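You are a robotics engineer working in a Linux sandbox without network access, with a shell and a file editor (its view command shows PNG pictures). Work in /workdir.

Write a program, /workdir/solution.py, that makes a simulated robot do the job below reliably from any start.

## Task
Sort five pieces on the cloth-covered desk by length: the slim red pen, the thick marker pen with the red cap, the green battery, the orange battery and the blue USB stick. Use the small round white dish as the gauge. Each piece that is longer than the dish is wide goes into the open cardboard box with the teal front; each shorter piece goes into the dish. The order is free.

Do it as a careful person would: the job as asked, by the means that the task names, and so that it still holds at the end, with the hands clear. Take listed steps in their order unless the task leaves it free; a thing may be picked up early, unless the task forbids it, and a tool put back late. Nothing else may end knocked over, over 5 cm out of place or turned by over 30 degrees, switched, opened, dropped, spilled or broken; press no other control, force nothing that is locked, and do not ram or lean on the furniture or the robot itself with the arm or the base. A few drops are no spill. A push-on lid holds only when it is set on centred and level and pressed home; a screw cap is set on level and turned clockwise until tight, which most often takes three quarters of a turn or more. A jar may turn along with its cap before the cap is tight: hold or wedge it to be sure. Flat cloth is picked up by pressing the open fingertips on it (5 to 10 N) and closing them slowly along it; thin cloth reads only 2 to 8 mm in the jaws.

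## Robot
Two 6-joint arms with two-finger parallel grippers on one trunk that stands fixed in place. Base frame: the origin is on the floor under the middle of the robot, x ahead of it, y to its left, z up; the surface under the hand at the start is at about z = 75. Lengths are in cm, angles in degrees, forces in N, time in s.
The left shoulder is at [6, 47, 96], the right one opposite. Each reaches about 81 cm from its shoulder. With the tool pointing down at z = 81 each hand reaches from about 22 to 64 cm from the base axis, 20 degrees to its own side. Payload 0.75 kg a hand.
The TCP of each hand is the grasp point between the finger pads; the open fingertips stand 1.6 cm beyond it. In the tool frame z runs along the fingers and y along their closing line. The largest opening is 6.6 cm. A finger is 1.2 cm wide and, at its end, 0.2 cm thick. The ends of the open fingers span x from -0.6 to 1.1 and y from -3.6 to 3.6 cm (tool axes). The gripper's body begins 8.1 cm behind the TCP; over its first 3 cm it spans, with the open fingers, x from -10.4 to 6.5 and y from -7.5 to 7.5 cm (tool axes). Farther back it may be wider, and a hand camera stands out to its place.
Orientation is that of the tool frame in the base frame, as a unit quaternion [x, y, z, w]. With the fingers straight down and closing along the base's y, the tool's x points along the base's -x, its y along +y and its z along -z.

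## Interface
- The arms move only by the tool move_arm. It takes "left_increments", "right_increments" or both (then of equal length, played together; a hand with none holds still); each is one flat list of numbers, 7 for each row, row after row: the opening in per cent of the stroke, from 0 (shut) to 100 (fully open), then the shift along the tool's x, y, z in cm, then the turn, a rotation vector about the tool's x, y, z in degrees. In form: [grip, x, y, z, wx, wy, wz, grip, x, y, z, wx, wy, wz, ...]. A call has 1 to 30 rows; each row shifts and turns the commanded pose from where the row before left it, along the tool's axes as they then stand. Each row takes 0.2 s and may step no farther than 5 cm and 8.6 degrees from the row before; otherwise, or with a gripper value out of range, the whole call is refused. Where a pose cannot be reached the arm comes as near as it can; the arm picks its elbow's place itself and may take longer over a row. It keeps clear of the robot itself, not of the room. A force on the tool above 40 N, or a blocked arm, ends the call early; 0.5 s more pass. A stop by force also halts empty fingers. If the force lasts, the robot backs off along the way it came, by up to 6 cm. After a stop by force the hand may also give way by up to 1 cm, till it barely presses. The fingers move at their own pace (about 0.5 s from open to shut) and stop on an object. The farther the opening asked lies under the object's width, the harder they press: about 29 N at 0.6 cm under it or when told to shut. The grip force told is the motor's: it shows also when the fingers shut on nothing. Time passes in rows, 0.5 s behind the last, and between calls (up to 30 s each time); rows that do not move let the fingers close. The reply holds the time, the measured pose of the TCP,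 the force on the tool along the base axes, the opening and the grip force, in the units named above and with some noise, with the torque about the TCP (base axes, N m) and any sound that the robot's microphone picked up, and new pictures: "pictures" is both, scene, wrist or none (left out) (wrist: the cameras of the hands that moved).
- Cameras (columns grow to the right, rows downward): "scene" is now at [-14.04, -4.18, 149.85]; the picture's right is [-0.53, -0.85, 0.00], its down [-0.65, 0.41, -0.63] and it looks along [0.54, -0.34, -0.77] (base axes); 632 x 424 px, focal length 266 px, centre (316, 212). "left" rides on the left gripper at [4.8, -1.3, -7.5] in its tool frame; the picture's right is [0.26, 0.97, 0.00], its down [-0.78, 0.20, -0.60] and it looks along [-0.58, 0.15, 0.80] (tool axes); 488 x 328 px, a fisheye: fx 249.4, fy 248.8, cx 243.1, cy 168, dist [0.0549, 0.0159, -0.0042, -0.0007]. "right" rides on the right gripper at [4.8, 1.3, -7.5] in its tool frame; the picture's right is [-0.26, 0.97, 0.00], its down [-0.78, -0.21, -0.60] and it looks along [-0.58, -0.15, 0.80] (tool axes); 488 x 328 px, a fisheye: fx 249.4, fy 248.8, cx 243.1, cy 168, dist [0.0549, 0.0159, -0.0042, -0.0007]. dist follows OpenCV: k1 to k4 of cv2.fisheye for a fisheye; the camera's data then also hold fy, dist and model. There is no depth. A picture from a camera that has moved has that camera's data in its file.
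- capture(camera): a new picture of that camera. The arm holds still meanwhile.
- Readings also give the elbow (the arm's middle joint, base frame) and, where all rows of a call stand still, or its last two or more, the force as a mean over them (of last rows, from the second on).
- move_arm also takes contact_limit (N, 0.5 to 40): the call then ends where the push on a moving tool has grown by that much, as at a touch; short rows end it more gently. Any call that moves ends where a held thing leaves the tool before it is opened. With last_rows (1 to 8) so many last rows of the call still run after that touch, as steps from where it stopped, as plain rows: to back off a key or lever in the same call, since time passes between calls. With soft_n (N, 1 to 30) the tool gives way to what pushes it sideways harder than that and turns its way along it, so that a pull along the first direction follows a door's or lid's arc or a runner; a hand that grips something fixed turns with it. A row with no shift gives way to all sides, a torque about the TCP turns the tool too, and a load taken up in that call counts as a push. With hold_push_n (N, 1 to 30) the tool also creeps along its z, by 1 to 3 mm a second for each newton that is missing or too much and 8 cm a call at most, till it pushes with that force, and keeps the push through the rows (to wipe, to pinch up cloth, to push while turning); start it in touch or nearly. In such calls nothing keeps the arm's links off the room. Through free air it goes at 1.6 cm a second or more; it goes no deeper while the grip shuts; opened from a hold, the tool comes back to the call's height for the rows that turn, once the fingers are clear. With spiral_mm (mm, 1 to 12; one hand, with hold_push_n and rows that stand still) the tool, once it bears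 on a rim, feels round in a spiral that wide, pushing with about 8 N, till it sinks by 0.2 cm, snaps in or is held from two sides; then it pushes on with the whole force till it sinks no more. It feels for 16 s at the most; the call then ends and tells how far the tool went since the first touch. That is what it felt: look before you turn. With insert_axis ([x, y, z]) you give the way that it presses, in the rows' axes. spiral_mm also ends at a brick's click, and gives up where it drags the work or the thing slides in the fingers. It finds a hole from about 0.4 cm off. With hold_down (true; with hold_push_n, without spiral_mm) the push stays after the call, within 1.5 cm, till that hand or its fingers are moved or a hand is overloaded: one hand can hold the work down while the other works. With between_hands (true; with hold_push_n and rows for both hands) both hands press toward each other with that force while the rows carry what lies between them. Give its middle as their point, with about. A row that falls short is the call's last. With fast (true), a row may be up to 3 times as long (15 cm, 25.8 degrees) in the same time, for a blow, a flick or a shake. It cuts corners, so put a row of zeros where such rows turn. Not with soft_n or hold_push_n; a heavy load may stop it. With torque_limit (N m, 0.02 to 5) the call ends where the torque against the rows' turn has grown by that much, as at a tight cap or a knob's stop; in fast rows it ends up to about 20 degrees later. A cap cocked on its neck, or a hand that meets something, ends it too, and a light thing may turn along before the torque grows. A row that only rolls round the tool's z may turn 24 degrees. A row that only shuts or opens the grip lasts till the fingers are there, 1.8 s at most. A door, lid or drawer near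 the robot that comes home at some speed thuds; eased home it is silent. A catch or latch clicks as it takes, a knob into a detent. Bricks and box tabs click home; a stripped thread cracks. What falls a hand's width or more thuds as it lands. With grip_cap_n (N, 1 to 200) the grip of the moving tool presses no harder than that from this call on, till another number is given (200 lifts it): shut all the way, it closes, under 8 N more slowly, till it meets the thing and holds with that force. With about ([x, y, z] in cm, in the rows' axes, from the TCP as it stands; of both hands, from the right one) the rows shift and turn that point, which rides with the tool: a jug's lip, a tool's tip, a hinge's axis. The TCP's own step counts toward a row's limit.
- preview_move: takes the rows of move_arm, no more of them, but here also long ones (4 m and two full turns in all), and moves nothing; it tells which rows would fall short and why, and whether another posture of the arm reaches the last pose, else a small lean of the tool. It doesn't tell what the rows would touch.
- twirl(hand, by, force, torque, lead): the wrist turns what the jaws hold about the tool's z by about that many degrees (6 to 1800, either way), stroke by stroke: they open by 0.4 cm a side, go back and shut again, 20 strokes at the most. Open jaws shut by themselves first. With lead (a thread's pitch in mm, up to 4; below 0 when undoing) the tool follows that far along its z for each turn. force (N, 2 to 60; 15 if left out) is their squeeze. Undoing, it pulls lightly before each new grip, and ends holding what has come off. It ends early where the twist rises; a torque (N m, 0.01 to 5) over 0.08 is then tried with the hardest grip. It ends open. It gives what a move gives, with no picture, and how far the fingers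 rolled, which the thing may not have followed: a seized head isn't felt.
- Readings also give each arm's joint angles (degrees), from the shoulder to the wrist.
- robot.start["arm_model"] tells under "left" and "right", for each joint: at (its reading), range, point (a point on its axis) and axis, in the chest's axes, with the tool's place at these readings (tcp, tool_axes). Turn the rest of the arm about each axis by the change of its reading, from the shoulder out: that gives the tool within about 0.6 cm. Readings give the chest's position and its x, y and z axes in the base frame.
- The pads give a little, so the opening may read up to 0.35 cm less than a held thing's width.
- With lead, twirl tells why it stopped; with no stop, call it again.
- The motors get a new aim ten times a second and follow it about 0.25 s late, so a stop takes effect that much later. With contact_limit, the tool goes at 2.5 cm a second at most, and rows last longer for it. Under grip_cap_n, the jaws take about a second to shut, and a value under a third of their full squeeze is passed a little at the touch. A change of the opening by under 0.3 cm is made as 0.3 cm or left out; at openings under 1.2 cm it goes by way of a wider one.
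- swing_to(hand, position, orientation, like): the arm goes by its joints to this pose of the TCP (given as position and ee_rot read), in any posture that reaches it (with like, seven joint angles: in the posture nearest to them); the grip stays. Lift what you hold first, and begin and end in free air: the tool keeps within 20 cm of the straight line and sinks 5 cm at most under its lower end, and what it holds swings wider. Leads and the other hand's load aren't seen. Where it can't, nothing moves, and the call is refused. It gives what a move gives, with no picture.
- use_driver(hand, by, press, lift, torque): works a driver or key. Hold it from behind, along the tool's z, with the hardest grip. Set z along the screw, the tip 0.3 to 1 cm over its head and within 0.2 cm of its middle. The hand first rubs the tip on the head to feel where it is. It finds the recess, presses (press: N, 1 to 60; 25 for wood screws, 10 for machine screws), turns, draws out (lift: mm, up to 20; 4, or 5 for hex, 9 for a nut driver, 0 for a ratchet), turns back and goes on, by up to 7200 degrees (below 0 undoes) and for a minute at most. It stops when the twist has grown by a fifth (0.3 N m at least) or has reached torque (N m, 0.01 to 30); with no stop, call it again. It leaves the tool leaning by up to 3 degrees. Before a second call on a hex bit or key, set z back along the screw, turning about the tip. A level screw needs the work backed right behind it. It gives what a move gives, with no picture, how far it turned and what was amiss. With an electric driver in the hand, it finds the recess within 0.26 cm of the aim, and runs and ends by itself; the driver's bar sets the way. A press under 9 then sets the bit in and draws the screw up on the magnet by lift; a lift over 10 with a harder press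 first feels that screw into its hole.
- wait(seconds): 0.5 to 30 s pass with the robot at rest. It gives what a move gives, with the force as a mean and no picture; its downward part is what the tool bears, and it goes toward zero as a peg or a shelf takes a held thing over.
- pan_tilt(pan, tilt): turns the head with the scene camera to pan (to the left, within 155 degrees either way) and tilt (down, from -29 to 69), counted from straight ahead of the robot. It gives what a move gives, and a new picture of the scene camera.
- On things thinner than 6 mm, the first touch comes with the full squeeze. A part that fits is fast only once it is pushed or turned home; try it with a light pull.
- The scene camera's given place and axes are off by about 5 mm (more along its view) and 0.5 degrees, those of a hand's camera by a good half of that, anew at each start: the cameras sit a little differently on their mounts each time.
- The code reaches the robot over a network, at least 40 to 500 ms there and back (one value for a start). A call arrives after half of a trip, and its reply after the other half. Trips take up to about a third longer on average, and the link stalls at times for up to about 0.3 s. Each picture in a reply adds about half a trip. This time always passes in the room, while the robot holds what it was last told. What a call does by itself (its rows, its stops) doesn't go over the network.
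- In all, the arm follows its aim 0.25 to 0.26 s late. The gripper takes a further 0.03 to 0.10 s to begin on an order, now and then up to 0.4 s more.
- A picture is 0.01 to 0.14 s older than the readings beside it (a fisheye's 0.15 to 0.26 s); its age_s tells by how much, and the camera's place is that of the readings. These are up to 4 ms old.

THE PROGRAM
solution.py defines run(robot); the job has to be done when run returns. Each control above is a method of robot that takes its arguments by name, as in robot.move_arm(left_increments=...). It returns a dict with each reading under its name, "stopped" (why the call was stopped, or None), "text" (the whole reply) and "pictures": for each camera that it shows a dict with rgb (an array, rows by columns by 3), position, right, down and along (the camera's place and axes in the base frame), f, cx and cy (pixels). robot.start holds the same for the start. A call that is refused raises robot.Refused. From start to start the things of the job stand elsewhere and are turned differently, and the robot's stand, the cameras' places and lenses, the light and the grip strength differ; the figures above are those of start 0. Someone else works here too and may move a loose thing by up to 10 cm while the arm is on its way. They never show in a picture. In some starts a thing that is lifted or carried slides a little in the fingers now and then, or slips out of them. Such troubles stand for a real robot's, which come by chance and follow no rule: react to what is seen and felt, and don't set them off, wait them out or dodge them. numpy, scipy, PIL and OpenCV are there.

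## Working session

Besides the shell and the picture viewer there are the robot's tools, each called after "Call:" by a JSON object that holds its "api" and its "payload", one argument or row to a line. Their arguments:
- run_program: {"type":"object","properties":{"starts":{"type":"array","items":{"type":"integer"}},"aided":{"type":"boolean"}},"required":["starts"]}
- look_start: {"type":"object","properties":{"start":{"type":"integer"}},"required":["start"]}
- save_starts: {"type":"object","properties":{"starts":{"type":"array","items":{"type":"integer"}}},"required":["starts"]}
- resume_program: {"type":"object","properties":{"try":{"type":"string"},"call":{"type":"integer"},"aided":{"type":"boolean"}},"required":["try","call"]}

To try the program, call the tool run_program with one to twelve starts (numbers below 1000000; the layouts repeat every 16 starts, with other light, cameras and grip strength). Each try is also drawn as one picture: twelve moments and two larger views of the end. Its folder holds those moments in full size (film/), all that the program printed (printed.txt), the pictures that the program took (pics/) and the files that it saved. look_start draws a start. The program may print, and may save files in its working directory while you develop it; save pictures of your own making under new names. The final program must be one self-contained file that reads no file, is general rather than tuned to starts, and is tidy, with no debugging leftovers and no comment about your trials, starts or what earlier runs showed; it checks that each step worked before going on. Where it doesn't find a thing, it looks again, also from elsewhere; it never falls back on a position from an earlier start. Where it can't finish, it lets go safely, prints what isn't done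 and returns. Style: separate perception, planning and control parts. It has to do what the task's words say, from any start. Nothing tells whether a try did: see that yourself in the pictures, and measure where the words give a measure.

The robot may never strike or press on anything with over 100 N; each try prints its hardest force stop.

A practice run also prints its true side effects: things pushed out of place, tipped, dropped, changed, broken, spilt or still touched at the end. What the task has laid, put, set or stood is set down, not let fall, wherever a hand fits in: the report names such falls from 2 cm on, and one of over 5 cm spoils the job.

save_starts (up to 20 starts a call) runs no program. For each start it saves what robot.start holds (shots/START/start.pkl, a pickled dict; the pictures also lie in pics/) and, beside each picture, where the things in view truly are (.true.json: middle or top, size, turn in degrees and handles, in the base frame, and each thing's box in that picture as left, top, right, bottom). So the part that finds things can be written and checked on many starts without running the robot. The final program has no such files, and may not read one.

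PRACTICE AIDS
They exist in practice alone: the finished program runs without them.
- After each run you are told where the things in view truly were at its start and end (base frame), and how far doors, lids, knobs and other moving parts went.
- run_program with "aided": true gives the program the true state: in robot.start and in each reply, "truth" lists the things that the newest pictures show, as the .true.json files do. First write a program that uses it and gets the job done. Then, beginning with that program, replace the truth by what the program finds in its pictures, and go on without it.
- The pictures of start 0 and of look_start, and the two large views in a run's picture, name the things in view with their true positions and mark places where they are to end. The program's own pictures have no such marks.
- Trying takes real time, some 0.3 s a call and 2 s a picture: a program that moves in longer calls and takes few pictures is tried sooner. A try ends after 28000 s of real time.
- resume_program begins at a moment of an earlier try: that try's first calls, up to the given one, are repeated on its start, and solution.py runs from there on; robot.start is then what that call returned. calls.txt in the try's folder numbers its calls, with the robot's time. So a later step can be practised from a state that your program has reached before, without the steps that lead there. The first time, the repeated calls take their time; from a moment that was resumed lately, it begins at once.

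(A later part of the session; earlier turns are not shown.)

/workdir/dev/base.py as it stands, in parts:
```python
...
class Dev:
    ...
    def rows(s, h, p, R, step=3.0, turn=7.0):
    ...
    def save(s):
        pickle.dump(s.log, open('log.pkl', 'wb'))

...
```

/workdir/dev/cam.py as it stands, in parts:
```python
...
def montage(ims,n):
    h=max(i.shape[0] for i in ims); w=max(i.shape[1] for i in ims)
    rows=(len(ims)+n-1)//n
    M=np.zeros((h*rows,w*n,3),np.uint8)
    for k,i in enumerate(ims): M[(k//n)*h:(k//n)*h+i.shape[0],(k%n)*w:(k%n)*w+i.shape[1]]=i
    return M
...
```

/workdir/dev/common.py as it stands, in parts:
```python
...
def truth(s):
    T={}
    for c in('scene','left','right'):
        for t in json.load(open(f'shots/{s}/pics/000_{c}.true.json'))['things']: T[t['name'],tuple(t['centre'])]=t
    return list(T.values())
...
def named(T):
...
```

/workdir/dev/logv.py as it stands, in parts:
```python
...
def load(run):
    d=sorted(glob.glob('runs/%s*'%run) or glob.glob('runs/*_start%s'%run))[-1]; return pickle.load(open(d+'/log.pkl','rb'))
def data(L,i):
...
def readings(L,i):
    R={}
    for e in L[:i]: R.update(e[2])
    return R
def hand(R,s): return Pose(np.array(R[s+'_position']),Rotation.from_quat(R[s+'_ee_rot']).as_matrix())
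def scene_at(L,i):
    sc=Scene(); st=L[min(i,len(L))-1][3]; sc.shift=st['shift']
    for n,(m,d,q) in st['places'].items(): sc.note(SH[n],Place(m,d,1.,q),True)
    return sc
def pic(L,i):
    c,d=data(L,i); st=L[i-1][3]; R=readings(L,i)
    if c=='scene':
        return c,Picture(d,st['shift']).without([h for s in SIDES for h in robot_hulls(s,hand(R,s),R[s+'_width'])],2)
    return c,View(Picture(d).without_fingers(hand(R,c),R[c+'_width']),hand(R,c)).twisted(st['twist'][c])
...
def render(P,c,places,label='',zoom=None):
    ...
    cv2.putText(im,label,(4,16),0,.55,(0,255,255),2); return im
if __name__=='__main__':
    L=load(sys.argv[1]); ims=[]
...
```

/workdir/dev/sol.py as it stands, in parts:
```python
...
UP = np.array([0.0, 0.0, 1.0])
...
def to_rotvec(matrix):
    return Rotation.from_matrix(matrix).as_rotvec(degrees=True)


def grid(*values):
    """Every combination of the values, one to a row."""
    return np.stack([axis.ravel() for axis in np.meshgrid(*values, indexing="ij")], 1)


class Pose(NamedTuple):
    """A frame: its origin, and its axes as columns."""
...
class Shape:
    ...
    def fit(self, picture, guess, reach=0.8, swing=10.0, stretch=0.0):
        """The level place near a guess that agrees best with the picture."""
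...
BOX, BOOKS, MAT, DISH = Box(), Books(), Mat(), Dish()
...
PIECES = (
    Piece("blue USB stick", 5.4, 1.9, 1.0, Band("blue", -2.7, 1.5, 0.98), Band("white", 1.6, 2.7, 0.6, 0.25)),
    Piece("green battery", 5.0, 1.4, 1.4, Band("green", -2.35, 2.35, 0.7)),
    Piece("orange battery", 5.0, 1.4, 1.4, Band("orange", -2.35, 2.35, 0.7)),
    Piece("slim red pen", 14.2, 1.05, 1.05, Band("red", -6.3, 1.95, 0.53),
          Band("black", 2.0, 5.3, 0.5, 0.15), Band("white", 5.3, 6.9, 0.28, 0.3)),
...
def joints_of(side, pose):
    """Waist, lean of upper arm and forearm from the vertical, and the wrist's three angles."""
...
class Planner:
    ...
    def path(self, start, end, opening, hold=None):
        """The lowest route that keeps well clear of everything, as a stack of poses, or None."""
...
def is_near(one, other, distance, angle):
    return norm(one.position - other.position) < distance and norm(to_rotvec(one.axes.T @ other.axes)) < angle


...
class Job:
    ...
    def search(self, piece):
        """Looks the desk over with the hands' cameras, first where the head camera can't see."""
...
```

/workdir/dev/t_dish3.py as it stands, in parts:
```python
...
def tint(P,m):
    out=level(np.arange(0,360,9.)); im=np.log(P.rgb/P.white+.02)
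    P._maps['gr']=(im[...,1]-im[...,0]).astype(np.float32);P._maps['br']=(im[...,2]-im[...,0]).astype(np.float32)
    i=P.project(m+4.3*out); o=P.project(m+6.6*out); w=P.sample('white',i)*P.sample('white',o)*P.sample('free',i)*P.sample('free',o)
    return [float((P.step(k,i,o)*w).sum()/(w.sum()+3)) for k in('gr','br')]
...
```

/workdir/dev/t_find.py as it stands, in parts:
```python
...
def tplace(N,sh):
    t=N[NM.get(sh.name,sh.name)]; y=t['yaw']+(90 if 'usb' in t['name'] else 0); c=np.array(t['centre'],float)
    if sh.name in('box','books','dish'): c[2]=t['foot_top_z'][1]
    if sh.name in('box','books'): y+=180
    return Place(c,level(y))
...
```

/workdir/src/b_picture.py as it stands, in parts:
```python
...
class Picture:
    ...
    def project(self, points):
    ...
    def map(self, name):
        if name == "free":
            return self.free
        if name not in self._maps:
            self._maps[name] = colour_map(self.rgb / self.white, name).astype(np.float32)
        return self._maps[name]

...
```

Call:
{"api": "run_program", "payload": {
  "starts": [118,120,105,109,97,99]
}}

```text
start 118: the program ran to its end; ended at 576 s after 318 calls; force stops 0; side effects: none; picture: runs/009_start118/film.png
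truly, at the start (base frame, cm): pen middle [34.5, -7.9, 75.8], turned -8.0 degrees; software box middle [45.7, -26.1, 86.8], turned -90.0 degrees; marker pen middle [29.1, -20.5, 75.9], turned 94.0 degrees; rechargeable battery middle [50.0, 4.0, 76.0], turned -90.0 degrees; trinket dish middle [60.0, -5.0, 76.2], turned -90.0 degrees; rechargeable battery middle [50.7, -3.5, 76.0], turned 43.0 degrees; usb stick middle [42.0, 2.5, 75.8], turned 0.0 degrees; software box lid middle [51.5, -26.2, 94.2], turned to 170.0 degrees (shut 0.0, open 170.0); handbook cover middle [46.1, -27.0, 79.9], turned to -0.0 degrees (shut 0.0, open 175.0); handbook middle [46.0, -27.0, 78.7], turned -91.0 degrees; mouse mat middle [41.3, -1.8, 75.1], turned -90.0 degrees; course book middle [46.0, -27.1, 76.2], turned -91.0 degrees; keypad enter key middle [44.5, 19.7, 75.9], slid to -0.0 (shut 0.0, open 0.2); keypad dot key middle [43.4, 21.5, 75.9], slid to -0.0 (shut 0.0, open 0.2); keypad three key middle [45.3, 21.6, 76.0], slid to -0.0 (shut 0.0, open 0.2); keypad plus key middle [47.3, 19.8, 76.2], slid to -0.0 (shut 0.0, open 0.2)
truly, at the end (base frame, cm): pen middle [46.7, -30.0, 86.8], turned 115.0 degrees; software box middle [45.7, -26.1, 86.8], turned -90.0 degrees; marker pen middle [46.3, -23.3, 86.7], turned 81.0 degrees; rechargeable battery middle [58.5, -7.5, 77.1], turned 172.0 degrees; trinket dish middle [60.0, -5.0, 76.2], turned -90.0 degrees; rechargeable battery middle [57.8, -3.7, 77.0], turned 39.0 degrees; usb stick middle [59.8, -4.8, 76.3], turned -66.0 degrees; software box lid middle [51.5, -26.2, 94.2], turned to 170.0 degrees (shut 0.0, open 170.0); space bar middle [42.0, 47.9, 75.9], slid to -0.0 (shut 0.0, open 0.2); b key middle [43.9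, 48.0, 76.0], slid to -0.0 (shut 0.0, open 0.2); v key middle [43.8, 49.9, 76.0], slid to -0.0 (shut 0.0, open 0.2); n key middle [44.0, 46.2, 76.0], slid to -0.0 (shut 0.0, open 0.2); c key middle [43.7, 51.8, 76.0], slid to -0.0 (shut 0.0, open 0.2); m key middle [44.1, 44.3, 76.0], slid to -0.0 (shut 0.0, open 0.2); alt key middle [41.6, 55.2, 75.9], slid to -0.0 (shut 0.0, open 0.2); second alt key middle [42.4, 40.7, 75.9], slid to -0.0 (shut 0.0, open 0.2)
truly, parts that move: software box lid turns from 0 (shut) to 170 (open) degrees: 170 at the start, 170 to 170 on the way, 170 at the end; handbook cover turns from 0 (shut) to 175 (open) degrees: -0 at the start, -0 to -0 on the way, -0 at the end; keypad enter key slides from 0 (shut) to 2 (open) mm: -0 at the start, -0 to -0 on the way, -0 at the end; keypad dot key slides from 0 (shut) to 2 (open) mm: -0 at the start, -0 to -0 on the way, -0 at the end; keypad three key slides from 0 (shut) to 2 (open) mm: -0 at the start, -0 to -0 on the way, -0 at the end; keypad plus key slides from 0 (shut) to 2 (open) mm: -0 at the start, -0 to -0 on the way, -0 at the end; space bar slides from 0 (shut) to 2 (open) mm: -0 at the start, -0 to -0 on the way, -0 at the end; b key slides from 0 (shut) to 2 (open) mm: -0 at the start, -0 to -0 on the way, -0 at the end
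slim red pen: the right arm didn't follow.
slim red pen: it isn't seen in the box.
slim red pen: it can't be found.
slim red pen: it can't be found.
The blue USB stick is in the dish: it is 5.5 cm long, the dish 11.1 cm wide.
The green battery is in the dish: it is 4.8 cm long, the dish 11.1 cm wide.
The orange battery is in the dish: it is 4.4 cm long, the dish 11.1 cm wide.
NOT DONE: the slim red pen isn't sorted.
The thick marker pen is in the box: it is 13.5 cm long, the dish 11.1 cm wide.

start 120: the program ran to its end; ended at 256 s after 217 calls; force stops 0; side effects: none; picture: runs/009_start120/film.png
truly, at the start (base frame, cm): pen middle [32.2, -8.3, 75.8], turned 136.0 degrees; software box middle [40.7, -26.1, 86.8], turned -90.0 degrees; marker pen middle [25.5, -22.0, 75.9], turned -90.0 degrees; rechargeable battery middle [45.0, 4.0, 76.0], turned -90.0 degrees; trinket dish middle [56.4, -5.1, 76.2], turned -6.0 degrees; rechargeable battery middle [43.7, -8.1, 76.0], turned -14.0 degrees; usb stick middle [37.0, 2.5, 75.8], turned 0.0 degrees; software box lid middle [46.5, -26.2, 94.2], turned to 170.0 degrees (shut 0.0, open 170.0); mouse mat middle [36.3, -1.8, 75.1], turned -90.0 degrees; handbook cover middle [41.1, -27.0, 79.9], turned to -0.0 degrees (shut 0.0, open 175.0); handbook middle [41.0, -27.0, 78.7], turned -91.0 degrees; keypad enter key middle [39.5, 19.7, 75.9], slid to -0.0 (shut 0.0, open 0.2); keypad dot key middle [38.4, 21.5, 75.9], slid to -0.0 (shut 0.0, open 0.2); keypad plus key middle [42.3, 19.8, 76.2], slid to -0.0 (shut 0.0, open 0.2); keypad three key middle [40.3, 21.6, 76.0], slid to -0.0 (shut 0.0, open 0.2); course book cover middle [41.0, -27.1, 77.5], turned to -0.0 degrees (shut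 0.0, open 175.0)
truly, at the end (base frame, cm): pen middle [42.8, -25.6, 83.9], turned 90.0 degrees; software box middle [40.7, -26.1, 86.8], turned -90.0 degrees; marker pen middle [40.3, -26.1, 82.4], turned -77.0 degrees; rechargeable battery middle [56.8, -7.3, 76.5], turned -175.0 degrees; trinket dish middle [56.6, -5.4, 76.2], turned -12.0 degrees; rechargeable battery middle [54.7, -3.7, 77.0], turned 32.0 degrees; usb stick middle [56.2, -5.3, 76.3], turned -75.0 degrees; software box lid middle [46.5, -26.1, 94.2], turned to 170.0 degrees (shut 0.0, open 170.0); space bar middle [37.0, 47.9, 75.9], slid to -0.0 (shut 0.0, open 0.2); b key middle [38.9, 48.0, 76.0], slid to -0.0 (shut 0.0, open 0.2); v key middle [38.8, 49.9, 76.0], slid to -0.0 (shut 0.0, open 0.2); n key middle [39.0, 46.2, 76.0], slid to -0.0 (shut 0.0, open 0.2); c key middle [38.7, 51.8, 76.0], slid to -0.0 (shut 0.0, open 0.2); m key middle [39.1, 44.3, 76.0], slid to -0.0 (shut 0.0, open 0.2); g key middle [40.7, 49.1, 76.2], slid to -0.0 (shut 0.0, open 0.2); h key middle [40.8, 47.2, 76.2], slid to -0.0 (shut 0.0, open 0.2)
truly, parts that move: software box lid turns from 0 (shut) to 170 (open) degrees: 170 at the start, 170 to 170 on the way, 170 at the end; handbook cover turns from 0 (shut) to 175 (open) degrees: -0 at the start, -0 to -0 on the way, -0 at the end; keypad enter key slides from 0 (shut) to 2 (open) mm: -0 at the start, -0 to -0 on the way, -0 at the end; keypad dot key slides from 0 (shut) to 2 (open) mm: -0 at the start, -0 to -0 on the way, -0 at the end; keypad plus key slides from 0 (shut) to 2 (open) mm: -0 at the start, -0 to -0 on the way, -0 at the end; keypad three key slides from 0 (shut) to 2 (open) mm: -0 at the start, -0 to -0 on the way, -0 at the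 end; course book cover turns from 0 (shut) to 175 (open) degrees: -0 at the start, -0 to -0 on the way, -0 at the end; space bar slides from 0 (shut) to 2 (open) mm: -0 at the start, -0 to -0 on the way, -0 at the end
The blue USB stick is in the dish: it is 5.5 cm long, the dish 10.6 cm wide.
The green battery is in the dish: it is 4.8 cm long, the dish 10.6 cm wide.
The orange battery is in the dish: it is 4.5 cm long, the dish 10.6 cm wide.
The slim red pen is in the box: it is 13.9 cm long, the dish 10.6 cm wide.
The thick marker pen is in the box: it is 13.2 cm long, the dish 10.6 cm wide.

start 105: the program ran to its end; ended at 514 s after 316 calls; force stops 0; side effects: none; picture: runs/009_start105/film.png
truly, at the start (base frame, cm): pen middle [41.6, 9.6, 75.8], turned -157.0 degrees; software box middle [50.7, -11.1, 86.8], turned -90.0 degrees; marker pen middle [36.4, -4.5, 75.9], turned -107.0 degrees; rechargeable battery middle [55.0, 19.0, 76.0], turned -90.0 degrees; trinket dish middle [65.0, 10.0, 76.2], turned -90.0 degrees; rechargeable battery middle [52.0, 7.8, 76.0], turned 70.0 degrees; usb stick middle [47.0, 17.5, 75.8], turned 0.0 degrees; software box lid middle [56.5, -11.2, 94.2], turned to 170.0 degrees (shut 0.0, open 170.0); handbook cover middle [51.1, -12.0, 79.9], turned to -0.0 degrees (shut 0.0, open 175.0); handbook middle [51.0, -12.0, 78.7], turned -91.0 degrees; mouse mat middle [46.3, 13.2, 75.1], turned -90.0 degrees; course book middle [51.0, -12.1, 76.2], turned -91.0 degrees; keypad enter key middle [49.5, 34.7, 75.9], slid to -0.0 (shut 0.0, open 0.2); keypad dot key middle [48.4, 36.5, 75.9], slid to -0.0 (shut 0.0, open 0.2)
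truly, at the end (base frame, cm): pen middle [51.0, -6.5, 87.2], turned 11.0 degrees; software box middle [50.6, -11.0, 86.8], turned -91.0 degrees; marker pen middle [49.8, -8.9, 86.4], turned 96.0 degrees; rechargeable battery middle [65.0, 11.7, 76.5], turned -1.0 degrees; trinket dish middle [65.5, 10.9, 76.2], turned -74.0 degrees; rechargeable battery middle [65.1, 13.1, 76.8], turned -179.0 degrees; usb stick middle [65.0, 10.0, 76.3], turned 89.0 degrees; left key middle [47.9, 46.7, 75.9], slid to -0.0 (shut 0.0, open 0.2); second ctrl key middle [47.7, 50.0, 75.9], slid to -0.0 (shut 0.0, open 0.2); down key middle [48.0, 44.8, 75.9], slid to -0.0 (shut 0.0, open 0.2); right key middle [48.1, 42.9, 75.9], slid to -0.0 (shut 0.0, open 0.2); menu key middle [47.5, 53.1, 75.9], slid to -0.0 (shut 0.0, open 0.2); manual middle [36.7, -65.0, 75.8], turned -90.0 degrees; second alt key middle [47.4, 55.7, 75.9], slid to -0.0 (shut 0.0, open 0.2); second shift key middle [49.6, 50.6, 76.0], slid to -0.0 (shut 0.0, open 0.2); up key middle [49.9, 44.9, 76.0], slid to -0.0 (shut 0.0, open 0.2)
truly, parts that move: software box lid turns from 0 (shut) to 170 (open) degrees: 170 at the start, 170 to 170 on the way, 170 at the end; handbook cover turns from 0 (shut) to 175 (open) degrees: -0 at the start, -0 to -0 on the way, -0 at the end; keypad enter key slides from 0 (shut) to 2 (open) mm: -0 at the start, -0 to -0 on the way, -0 at the end; keypad dot key slides from 0 (shut) to 2 (open) mm: -0 at the start, -0 to -0 on the way, -0 at the end; left key slides from 0 (shut) to 2 (open) mm: -0 at the start, -0 to -0 on the way, -0 at the end; second ctrl key slides from 0 (shut) to 2 (open) mm: -0 at the start, -0 to -0 on the way, -0 at the end; down key slides from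 0 (shut) to 2 (open) mm: -0 at the start, -0 to -0 on the way, -0 at the end; right key slides from 0 (shut) to 2 (open) mm: -0 at the start, -0 to -0 on the way, -0 at the end
slim red pen: it isn't seen in the box.
slim red pen: it can't be found.
thick marker pen: the right arm was stopped: stopped in row 6 (right hand): the held thing left the tool; the commanded pose is now the measured one.
slim red pen: no hand can get at it.
slim red pen: no hand can get at it.
slim red pen: no hand can get at it.
slim red pen: it isn't where it was.
The blue USB stick is in the dish: it is 5.5 cm long, the dish 10.4 cm wide.
The green battery is in the dish: it is 5.1 cm long, the dish 10.4 cm wide.
The orange battery is in the dish: it is 4.5 cm long, the dish 10.4 cm wide.
NOT DONE: the slim red pen isn't sorted.
The thick marker pen is in the box: it is 13.3 cm long, the dish 10.4 cm wide.

start 109: the program ran to its end; ended at 316 s after 245 calls; force stops 0; side effects: none; picture: runs/009_start109/film.png
truly, at the start (base frame, cm): pen middle [42.4, 12.3, 75.8], turned 88.0 degrees; software box middle [50.7, -11.1, 86.8], turned -90.0 degrees; marker pen middle [36.7, -5.2, 75.9], turned -96.0 degrees; rechargeable battery middle [55.0, 19.0, 76.0], turned -90.0 degrees; trinket dish middle [65.0, 10.0, 76.2], turned -90.0 degrees; rechargeable battery middle [48.8, 5.2, 76.0], turned -41.0 degrees; usb stick middle [47.0, 17.5, 75.8], turned 0.0 degrees; software box lid middle [56.5, -11.2, 94.2], turned to 170.0 degrees (shut 0.0, open 170.0); handbook cover middle [51.1, -12.0, 79.9], turned to -0.0 degrees (shut 0.0, open 175.0); mouse mat middle [46.3, 13.2, 75.1], turned -90.0 degrees; handbook middle [51.0, -12.0, 78.7], turned -91.0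 degrees; course book middle [51.0, -12.1, 76.2], turned -91.0 degrees; keypad enter key middle [49.5, 34.7, 75.9], slid to -0.0 (shut 0.0, open 0.2); keypad dot key middle [48.4, 36.5, 75.9], slid to -0.0 (shut 0.0, open 0.2)
truly, at the end (base frame, cm): pen middle [51.6, -11.2, 82.6], turned -77.0 degrees; software box middle [50.7, -11.1, 86.8], turned -90.0 degrees; marker pen middle [50.5, -11.2, 83.0], turned 84.0 degrees; rechargeable battery middle [64.0, 13.2, 76.5], turned -17.0 degrees; trinket dish middle [63.5, 11.3, 76.2], turned -92.0 degrees; rechargeable battery middle [62.9, 9.9, 76.5], turned -24.0 degrees; usb stick middle [64.0, 11.5, 76.3], turned 73.0 degrees; manual middle [36.7, -65.0, 75.8], turned -90.0 degrees; second ctrl key middle [47.7, 50.0, 75.9], slid to -0.0 (shut 0.0, open 0.2); right key middle [48.1, 42.9, 75.9], slid to -0.0 (shut 0.0, open 0.2)
truly, parts that move: software box lid turns from 0 (shut) to 170 (open) degrees: 170 at the start, 170 to 170 on the way, 170 at the end; handbook cover turns from 0 (shut) to 175 (open) degrees: -0 at the start, -0 to -0 on the way, -0 at the end; keypad enter key slides from 0 (shut) to 2 (open) mm: -0 at the start, -0 to -0 on the way, -0 at the end; keypad dot key slides from 0 (shut) to 2 (open) mm: -0 at the start, -0 to -0 on the way, -0 at the end; left key slides from 0 (shut) to 2 (open) mm: -0 at the start, -0 to -0 on the way, -0 at the end; second ctrl key slides from 0 (shut) to 2 (open) mm: -0 at the start, -0 to -0 on the way, -0 at the end; down key slides from 0 (shut) to 2 (open) mm: -0 at the start, -0 to -0 on the way, -0 at the end; menu key slides from 0 (shut) to 2 (open) mm: -0 at the start, -0 to -0 on the way, -0 at the end
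thick marker pen: the left arm didn't follow.
The blue USB stick is in the dish: it is 5.9 cm long, the dish 10.5 cm wide.
The green battery is in the dish: it is 5.3 cm long, the dish 10.5 cm wide.
The orange battery is in the dish: it is 4.5 cm long, the dish 10.5 cm wide.
The slim red pen is in the box: it is 13.9 cm long, the dish 10.5 cm wide.
The thick marker pen is in the box: it is 13.2 cm long, the dish 10.5 cm wide.

start 97: the program ran to its end; ended at 634 s after 350 calls; force stops 0; side effects: none; picture: runs/009_start97/film.png
truly, at the start (base frame, cm): pen middle [29.2, 13.0, 75.8], turned -124.0 degrees; software box middle [40.7, -11.1, 86.8], turned -90.0 degrees; marker pen middle [24.3, -8.1, 75.9], turned 91.0 degrees; rechargeable battery middle [45.0, 19.0, 76.0], turned -90.0 degrees; trinket dish middle [55.0, 10.0, 76.2], turned -90.0 degrees; rechargeable battery middle [42.1, 9.6, 76.0], turned -69.0 degrees; usb stick middle [37.0, 17.5, 75.8], turned 0.0 degrees; software box lid middle [46.5, -11.2, 94.2], turned to 170.0 degrees (shut 0.0, open 170.0); handbook cover middle [41.1, -12.0, 79.9], turned to -0.0 degrees (shut 0.0, open 175.0); handbook middle [41.0, -12.0, 78.7], turned -91.0 degrees; mouse mat middle [36.3, 13.2, 75.1], turned -90.0 degrees; course book middle [41.0, -12.1, 76.2], turned -91.0 degrees; keypad enter key middle [39.5, 34.7, 75.9], slid to -0.0 (shut 0.0, open 0.2); keypad plus key middle [42.3, 34.8, 76.2], slid to -0.0 (shut 0.0, open 0.2); keypad dot key middle [38.4, 36.5, 75.9], slid to -0.0 (shut 0.0, open 0.2); keypad three key middle [40.3, 36.6, 76.0], slid to -0.0 (shut 0.0, open 0.2)
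truly, at the end (base frame, cm): pen middle [29.3, 12.9, 75.8], turned -124.0 degrees; software box middle [40.7, -11.1, 86.8], turned -90.0 degrees; marker pen middle [40.0, -9.1, 86.1], turned -74.0 degrees; rechargeable battery middle [53.8, 9.1, 76.5], turned -54.0 degrees; trinket dish middle [54.9, 10.0, 76.2], turned -91.0 degrees; rechargeable battery middle [55.2, 12.5, 76.9], turned -23.0 degrees; usb stick middle [55.1, 10.1, 76.3], turned 36.0 degrees; left key middle [37.9, 46.7, 75.9], slid to -0.0 (shut 0.0, open 0.2); second ctrl key middle [37.7, 50.0, 75.9], slid to -0.0 (shut 0.0, open 0.2); down key middle [38.0, 44.8, 75.9], slid to -0.0 (shut 0.0, open 0.2); menu key middle [37.5, 53.1, 75.9], slid to -0.0 (shut 0.0, open 0.2); right key middle [38.1, 42.9, 75.9], slid to -0.0 (shut 0.0, open 0.2); second shift key middle [39.6, 50.6, 76.0], slid to -0.0 (shut 0.0, open 0.2); up key middle [39.9, 44.9, 76.0], slid to -0.0 (shut 0.0, open 0.2); slash key middle [39.4, 53.6, 76.0], slid to -0.0 (shut 0.0, open 0.2); headphone plug middle [52.0, -44.5, 79.3], turned -90.0 degrees
truly, parts that move: software box lid turns from 0 (shut) to 170 (open) degrees: 170 at the start, 170 to 170 on the way, 170 at the end; handbook cover turns from 0 (shut) to 175 (open) degrees: -0 at the start, -0 to -0 on the way, -0 at the end; keypad enter key slides from 0 (shut) to 2 (open) mm: -0 at the start, -0 to -0 on the way, -0 at the end; keypad plus key slides from 0 (shut) to 2 (open) mm: -0 at the start, -0 to -0 on the way, -0 at the end; keypad dot key slides from 0 (shut) to 2 (open) mm: -0 at the start, -0 to -0 on the way, -0 at the end; keypad three key slides from 0 (shut) to 2 (open) mm: -0 at the start, -0 to -0 on the way, -0 at the end; left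 key slides from 0 (shut) to 2 (open) mm: -0 at the start, -0 to -0 on the way, -0 at the end; second ctrl key slides from 0 (shut) to 2 (open) mm: -0 at the start, -0 to -0 on the way, -0 at the end
orange battery: the left arm was stopped: stopped in row 6 (left hand): the held thing left the tool; the commanded pose is now the measured one.
slim red pen: it lies elsewhere than was thought.
slim red pen: it lies elsewhere than was thought.
slim red pen: it lies elsewhere than was thought.
slim red pen: it lies elsewhere than was thought.
slim red pen: it lies elsewhere than was thought.
slim red pen: it lies elsewhere than was thought.
slim red pen: it lies elsewhere than was thought.
slim red pen: it lies elsewhere than was thought.
slim red pen: the left arm didn't follow.
The blue USB stick is in the dish: it is 5.4 cm long, the dish 11.2 cm wide.
The green battery is in the dish: it is 5.0 cm long, the dish 11.2 cm wide.
The orange battery is in the dish: it is 4.9 cm long, the dish 11.2 cm wide.
NOT DONE: the slim red pen isn't sorted.
The thick marker pen is in the box: it is 13.3 cm long, the dish 11.2 cm wide.

start 99: the program ran to its end; ended at 361 s after 219 calls; force stops 0; side effects: none; picture: runs/009_start99/film.png
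truly, at the start (base frame, cm): pen middle [32.3, 9.0, 75.8], turned -97.0 degrees; software box middle [40.7, -16.1, 86.8], turned -90.0 degrees; marker pen middle [25.5, -12.0, 75.9], turned -90.0 degrees; rechargeable battery middle [45.0, 14.0, 76.0], turned -90.0 degrees; trinket dish middle [56.9, 5.6, 76.2], turned 93.0 degrees; rechargeable battery middle [46.2, 3.4, 76.0], turned 52.0 degrees; usb stick middle [37.0, 12.5, 75.8], turned 0.0 degrees; software box lid middle [46.5, -16.2, 94.2], turned to 170.0 degrees (shut 0.0, open 170.0); handbook cover middle [41.1, -17.0, 79.9], turned to -0.0 degrees (shut 0.0, open 175.0); handbook middle [41.0, -17.0, 78.7], turned -91.0 degrees; course book middle [41.0, -17.1, 76.2], turned -91.0 degrees; mouse mat middle [36.3, 8.2, 75.1], turned -90.0 degrees; keypad enter key middle [39.5, 29.7, 75.9], slid to -0.0 (shut 0.0, open 0.2)
truly, at the end (base frame, cm): pen middle [40.6, -16.1, 82.9], turned 88.0 degrees; software box middle [40.7, -16.1, 86.8], turned -90.0 degrees; marker pen middle [42.2, -12.5, 87.0], turned -93.0 degrees; rechargeable battery middle [55.8, 4.3, 76.5], turned -44.0 degrees; trinket dish middle [56.9, 5.6, 76.2], turned 93.0 degrees; rechargeable battery middle [58.2, 6.9, 76.5], turned 136.0 degrees; usb stick middle [56.7, 6.1, 76.3], turned -134.0 degrees; menu key middle [37.5, 48.1, 75.9], slid to -0.0 (shut 0.0, open 0.2); second ctrl key middle [37.7, 45.0, 75.9], slid to -0.0 (shut 0.0, open 0.2); second alt key middle [37.4, 50.7, 75.9], slid to -0.0 (shut 0.0, open 0.2); second shift key middle [39.6, 45.6, 76.0], slid to -0.0 (shut 0.0, open 0.2); software box lid middle [46.5, -16.2, 94.2], turned to 170.0 degrees (shut 0.0, open 170.0); enter key middle [41.5,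 45.2, 76.2], slid to -0.0 (shut 0.0, open 0.2); headphone plug middle [52.0, -49.5, 79.3], turned -90.0 degrees; space bar middle [37.0, 58.0, 75.9], slid to -0.0 (shut 0.0, open 0.2); backspace key middle [45.2, 45.2, 76.5], slid to -0.0 (shut 0.0, open 0.2)
truly, parts that move: software box lid turns from 0 (shut) to 170 (open) degrees: 170 at the start, 170 to 170 on the way, 170 at the end; handbook cover turns from 0 (shut) to 175 (open) degrees: -0 at the start, -0 to -0 on the way, -0 at the end; keypad enter key slides from 0 (shut) to 2 (open) mm: -0 at the start, -0 to -0 on the way, -0 at the end; menu key slides from 0 (shut) to 2 (open) mm: -0 at the start, -0 to -0 on the way, -0 at the end; second ctrl key slides from 0 (shut) to 2 (open) mm: -0 at the start, -0 to -0 on the way, -0 at the end; second alt key slides from 0 (shut) to 2 (open) mm: -0 at the start, -0 to -0 on the way, -0 at the end; slash key slides from 0 (shut) to 2 (open) mm: -0 at the start, -0 to -0 on the way, -0 at the end; second shift key slides from 0 (shut) to 2 (open) mm: -0 at the start, -0 to -0 on the way, -0 at the end
The blue USB stick is in the dish: it is 5.7 cm long, the dish 11.0 cm wide.
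The green battery is in the dish: it is 5.0 cm long, the dish 11.0 cm wide.
The orange battery is in the dish: it is 4.5 cm long, the dish 11.0 cm wide.
The slim red pen is in the box: it is 14.3 cm long, the dish 11.0 cm wide.
The thick marker pen is in the box: it is 13.3 cm long, the dish 11.0 cm wide.
```

```bash
cd /workdir
grep -e 'sort slim' -A14 runs/009_start97/trace.txt | grep -e add -e '>> .* approach' -e recover | head -9 | cut -c1-110; for s in 118 105; do grep -e 'let_go.*pen.*->' -A2 runs/009_start$s/trace.txt | grep -v path | cut -c1-140; done; python - <<'E'
import sys; sys.path.insert(0,'dev')
from logv import *
for s in ('118','109','97'):
    L=load(s)
    for i,(n,k,r,st) in enumerate(L):
        if n!='move_arm': continue
        side='left' if 'left_increments' in k else 'right'; a=Pose(*st['aim'][side]); h=hand(r,side)
        if not is_near(a,h,4.5,10) and len(k[side+'_increments'])<210 and not r['stopped']:
            print(s,i+1,side,len(k[side+'_increments'])//7,a.position,h.position,to_rotvec(a.axes@h.axes.T).round(0),'J',joints_of(side,a).round(0),np.round(r[side+'_joint angles']),'| prev',np.round(readings(L,i)[side+'_joint angles']))
E
```

```text
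>> 154 approach left slim red pen
   155 add  {'slim red pen': 'P([29.37 13.13 75.83] d[-0.57 -0.82  0.  ] q0.87)', 'dish': 'P([54.85 10.27 77.4
   158 add  {'slim red pen': 'P([29.46 13.11 75.82] d[-0.57 -0.82  0.  ] q0.85)', 'dish': 'None', 'thick marke
>> 163 recover slim red pen
>> 170 approach left slim red pen
   171 add  {'slim red pen': 'P([28.96 12.6  75.82] d[-0.57 -0.82  0.  ] q0.99)', 'dish': 'None', 'thick marke
   176 add  {'slim red pen': 'P([29.6  13.28 75.82] d[-0.57 -0.82  0.  ] q0.80)', 'dish': 'None', 'thick marke
>> 181 recover slim red pen
>> 188 approach left slim red pen
   182 let_go right slim red pen M([ 46.7  -29.12  98.17] o3.0 c1.3 n[175.61 -91.6   -2.76   4.47]) 9.40 -> None
   184 look_into_box -> (,P([ 46.75 -26.01  93.7 ] d[-0.02  1.    0.  ] q0.80))
--
   270 let_go right thick marker pen M([ 46.6 -25.1  97.4] o3.6 c1.6 n[178.01 -74.51  -0.41   3.7 ]) 8.06 -> None
   273 look_into_box -> (,P([ 46.67 -25.59  93.7 ] d[-0.02  1.    0.  ] q0.76))
   174 let_go left slim red pen M([49.17 -6.44 97.69] o3.0 c1.1 n[  5.14 -78.15   1.16   3.99]) 9.98 -> None
   177 look_into_box -> (,P([49.74 -7.38 93.7 ] d[-0.03  1.    0.  ] q0.52))
--
   299 let_go right thick marker pen M([49.09 -9.79 97.24] o3.6 c1.2 n[180.71 -72.12  -0.13   3.54]) 9.48 -> None
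   302 look_into_box -> (,P([ 49.38 -10.    93.7 ] d[-0.08  1.    0.  ] q0.84))
118 138 right 17 [32.1  -7.08 88.08] [31.23 -6.94 88.73] [ -0.  -1. -20.] J [  58.   39.  113.   -3.   65. -164.] [ 59.  27.   0.  86.  -2.  65. 175.] | prev [61. 25.  0. 86.  2. 70. 75.]
109 191 left 26 [ 30.  47. 116.] [ 27.58  48.92 111.5 ] [4. 3. 0.] J [  1.  -8.  71.  -1. 109.  -1.] [-10. -27.   0. 106.   6. 100.  -8.] | prev [ 38.  32.   0.  84. 107.  46.  60.]
97 346 left 17 [31.29 15.35 86.4 ] [30.82 14.65 87.36] [-0. -2. 55.] J [-52.  29. 123.   3.  54. 127.] [ 52.  18.   0. 104.   2.  58. 175.] | prev [ 53.  18.   0.  98.   3.  66. 106.]
```

```bash
cd /workdir; python - <<'E'
import sys; sys.path.insert(0,'dev')
from logv import *
ims=[]
for run,calls in (('97',(158,162,180)),('118',(173,184,273)),('105',(165,177,302))):
    L=load(run)
    for i in calls:
        while not L[i-1][2].get('pictures'): i-=1
        c,P=pic(L,i); pl=scene_at(L,i+1).places
        ims.append(render(P,c,{k:v for k,v in pl.items() if k in PIECES[3:] or k is BOX},'%s %d %s'%(run,i,c)))
save('v/m.png',montage(ims,3))
E
sed -n '/156 /,/166 /p' runs/009_start105/trace.txt | head -0; grep -B12 -e '174 let_go' runs/009_start105/trace.txt | grep -e sight -e look_into -e fit_in | cut -c1-150;  grep -e 'sight_box' -e 'look_into' runs/009_start105/trace.txt | cut -c1-150
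```

```text
   161 fit_in_hand -> P([-3.98 -0.16  1.25] d[ 1.    0.01 -0.01] q0.78)
   164 fit_in_hand -> P([-3.86 -0.28  1.26] d[1.   0.02 0.  ] q0.54)
>> 131 sight_box left M([49.85 -7.66 97.72] o3.0 c1.1 n[  5.82 -81.49   2.34   4.02])
   134 look_into_box -> (,P([49.59 -7.96 93.7 ] d[-0.02  1.    0.  ] q0.52))
   135 sight_box -> ([1.33 2.51 0.  ],[-2.85  3.93  0.62])
   177 look_into_box -> (,P([49.74 -7.38 93.7 ] d[-0.03  1.    0.  ] q0.52))
>> 220 sight_box right M([ 49.93 -10.92  97.42] o3.6 c1.3 n[179.98 -73.9   -0.07   3.72])
   222 look_into_box -> (,P([ 49.61 -11.06  93.7 ] d[-0.05  1.    0.  ] q0.80))
   223 sight_box -> ([ 1.41 -0.58 -0.  ],[0. 0. 0.])
>> 252 sight_box right M([ 50.22 -11.04  97.39] o3.6 c1.3 n[179.99 -73.98  -0.07   3.69])
   256 look_into_box -> (,P([ 49.23 -10.04  93.7 ] d[-0.07  1.    0.  ] q0.93))
   257 sight_box -> ([1.03 0.47 0.  ],[3.21 1.6  1.52])
   302 look_into_box -> (,P([ 49.38 -10.    93.7 ] d[-0.08  1.    0.  ] q0.84))
>> 306 sight_box right M([ 50.3  -11.83  97.15] o3.0 c0.6 n[179.31 -65.88   0.     3.45])
   309 look_into_box -> (,P([ 49.35 -10.34  93.7 ] d[-0.05  1.    0.  ] q0.89))
   310 sight_box -> ([1.2  0.12 0.  ],[3.21 1.6  1.52])
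```

View /workdir/v/m.png

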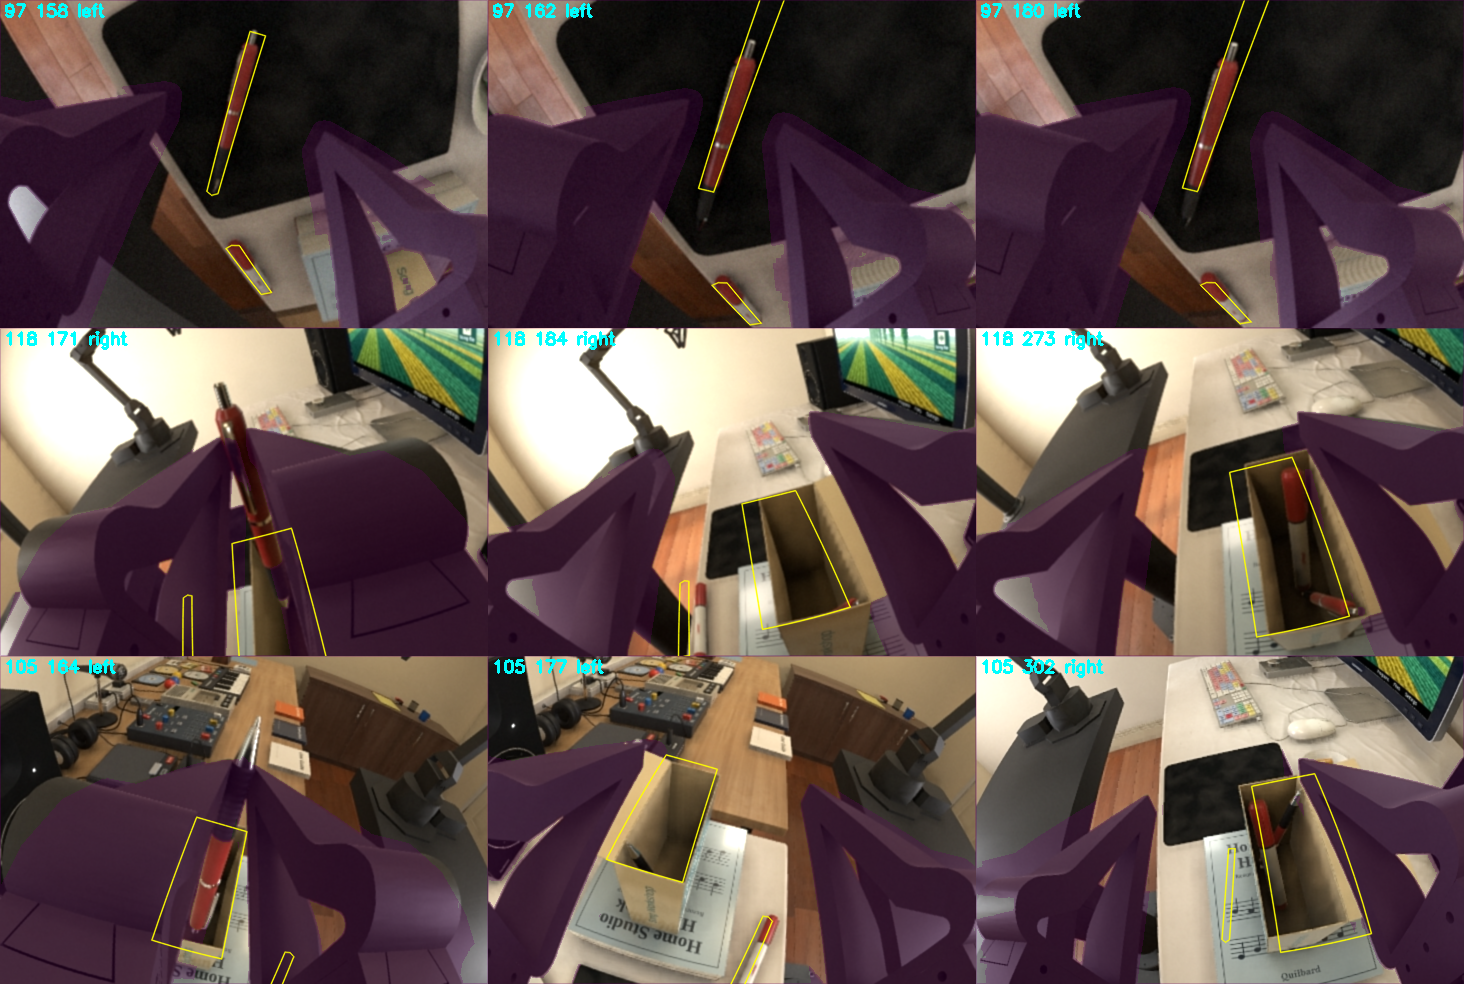

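```bash
cd /workdir; cat > dev/samples.py <<'E'
from logv import *
import re
LAY={}
def layout(s):
    s%=16
    if s not in LAY:
        N={}
        for k in (s,s+16,s+32): N.update(named(truth(k)))
        LAY[s]=N
    return LAY[s]
def runs(lo=8,hi=999):
    for d in sorted(glob.glob('runs/0*')):
        m=re.match(r'runs/(\d+)_start(\d+)',d)
        if lo<=int(m[1])<=hi and os.path.exists(d+'/log.pkl'): yield d,int(m[2]),pickle.load(open(d+'/log.pkl','rb')),open(d+'/trace.txt').read()
def pen_samples(**k):
    for d,s,L,T in runs(**k):
        true=tplace(layout(s),PIECES[3]); end=re.search(r'>> (\d+) pick \w+ slim',T); end=int(end[1]) if end else 200
        calls=[3]+[int(x) for x in re.findall(r"(\d+) add  \{'slim",T) if int(x)<=end][:3]+([162] if s==97 else [])
        for i in calls: yield s,i,*pic(L,i),true,scene_at(L,i+1)
def rim_samples(**k):
    for d,s,L,T in runs(**k):
        for i in map(int,re.findall(r"(\d+) look_into_box",T)): yield s,i,*pic(L,i),tplace(layout(s),BOX),scene_at(L,i)
if __name__=='__main__':
    pen=PIECES[3]; rows=[]
    for s,i,c,P,true,sc in pen_samples():
        f=pen.fit(P,pen.fit(P,true,1.2,6),.3,2); a=np.cross(UP,f.direction)
        G=grid(np.arange(-1.2,1.2,.05),np.arange(-9,9,.05)); px=P.project(f.middle+G[:,:1]*a+G[:,1:]*f.direction).reshape(48,-1,2).astype(np.float32)
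        im=np.clip((cv2.remap(P.rgb,px,None,cv2.INTER_LINEAR)/P.white)**.7*200,0,255).astype(np.uint8)
        for x in range(0,360,20): im[-3:,x]=(0,255,255) if x!=180 else (255,255,0)
        cv2.putText(im,'%d%s'%(s,c[0]),(0,10),0,.35,(0,255,255),1); rows.append(im)
    save('v/m.png',montage(rows,4))
E
python dev/samples.py; python - <<'E'
import sys; sys.path.insert(0,'dev')
from logv import *
L=load('109'); print(L[190][2]['text'][:300])
E
```

```text
time_s: 239.7
left_position: [27.58, 48.92, 111.5]
left_ee_rot: [-0.008, 0.999, -0.044, 0.026]
left_ft_force: [1.8, -0.1, -8.3]
left_ft_torque: [-0.04, -0.38, 0.03]
left_width: 6.59
left_finger_force: 0.0
left_joint angles: [-10.2, -27.4, 0.0, 105.8, 5.6, 99.5, -8.3]
left_elbow: [-2.4, 45.51, 125.39Traceback (most recent call last):
  File "/workdir/dev/samples.py", line 25, in <module>
    for s,i,c,P,true,sc in pen_samples():
                           ~~~~~~~~~~~^^
  File "/workdir/dev/samples.py", line 19, in pen_samples
    for i in calls: yield s,i,*pic(L,i),true,scene_at(L,i+1)
                               ~~~^^^^^
  File "/workdir/dev/logv.py", line 20, in pic
    c,d=data(L,i); st=L[i-1][3]; R=readings(L,i)
        ~~~~^^^^^
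  File "/workdir/dev/logv.py", line 8, in data
    name,k,r,st=L[i-1]; c,d=list(r['pictures'].items())[0]
                            ~~~~~~~~~~~~~~~~~~~~~~~~~~~^^^
IndexError: list index out of range
```

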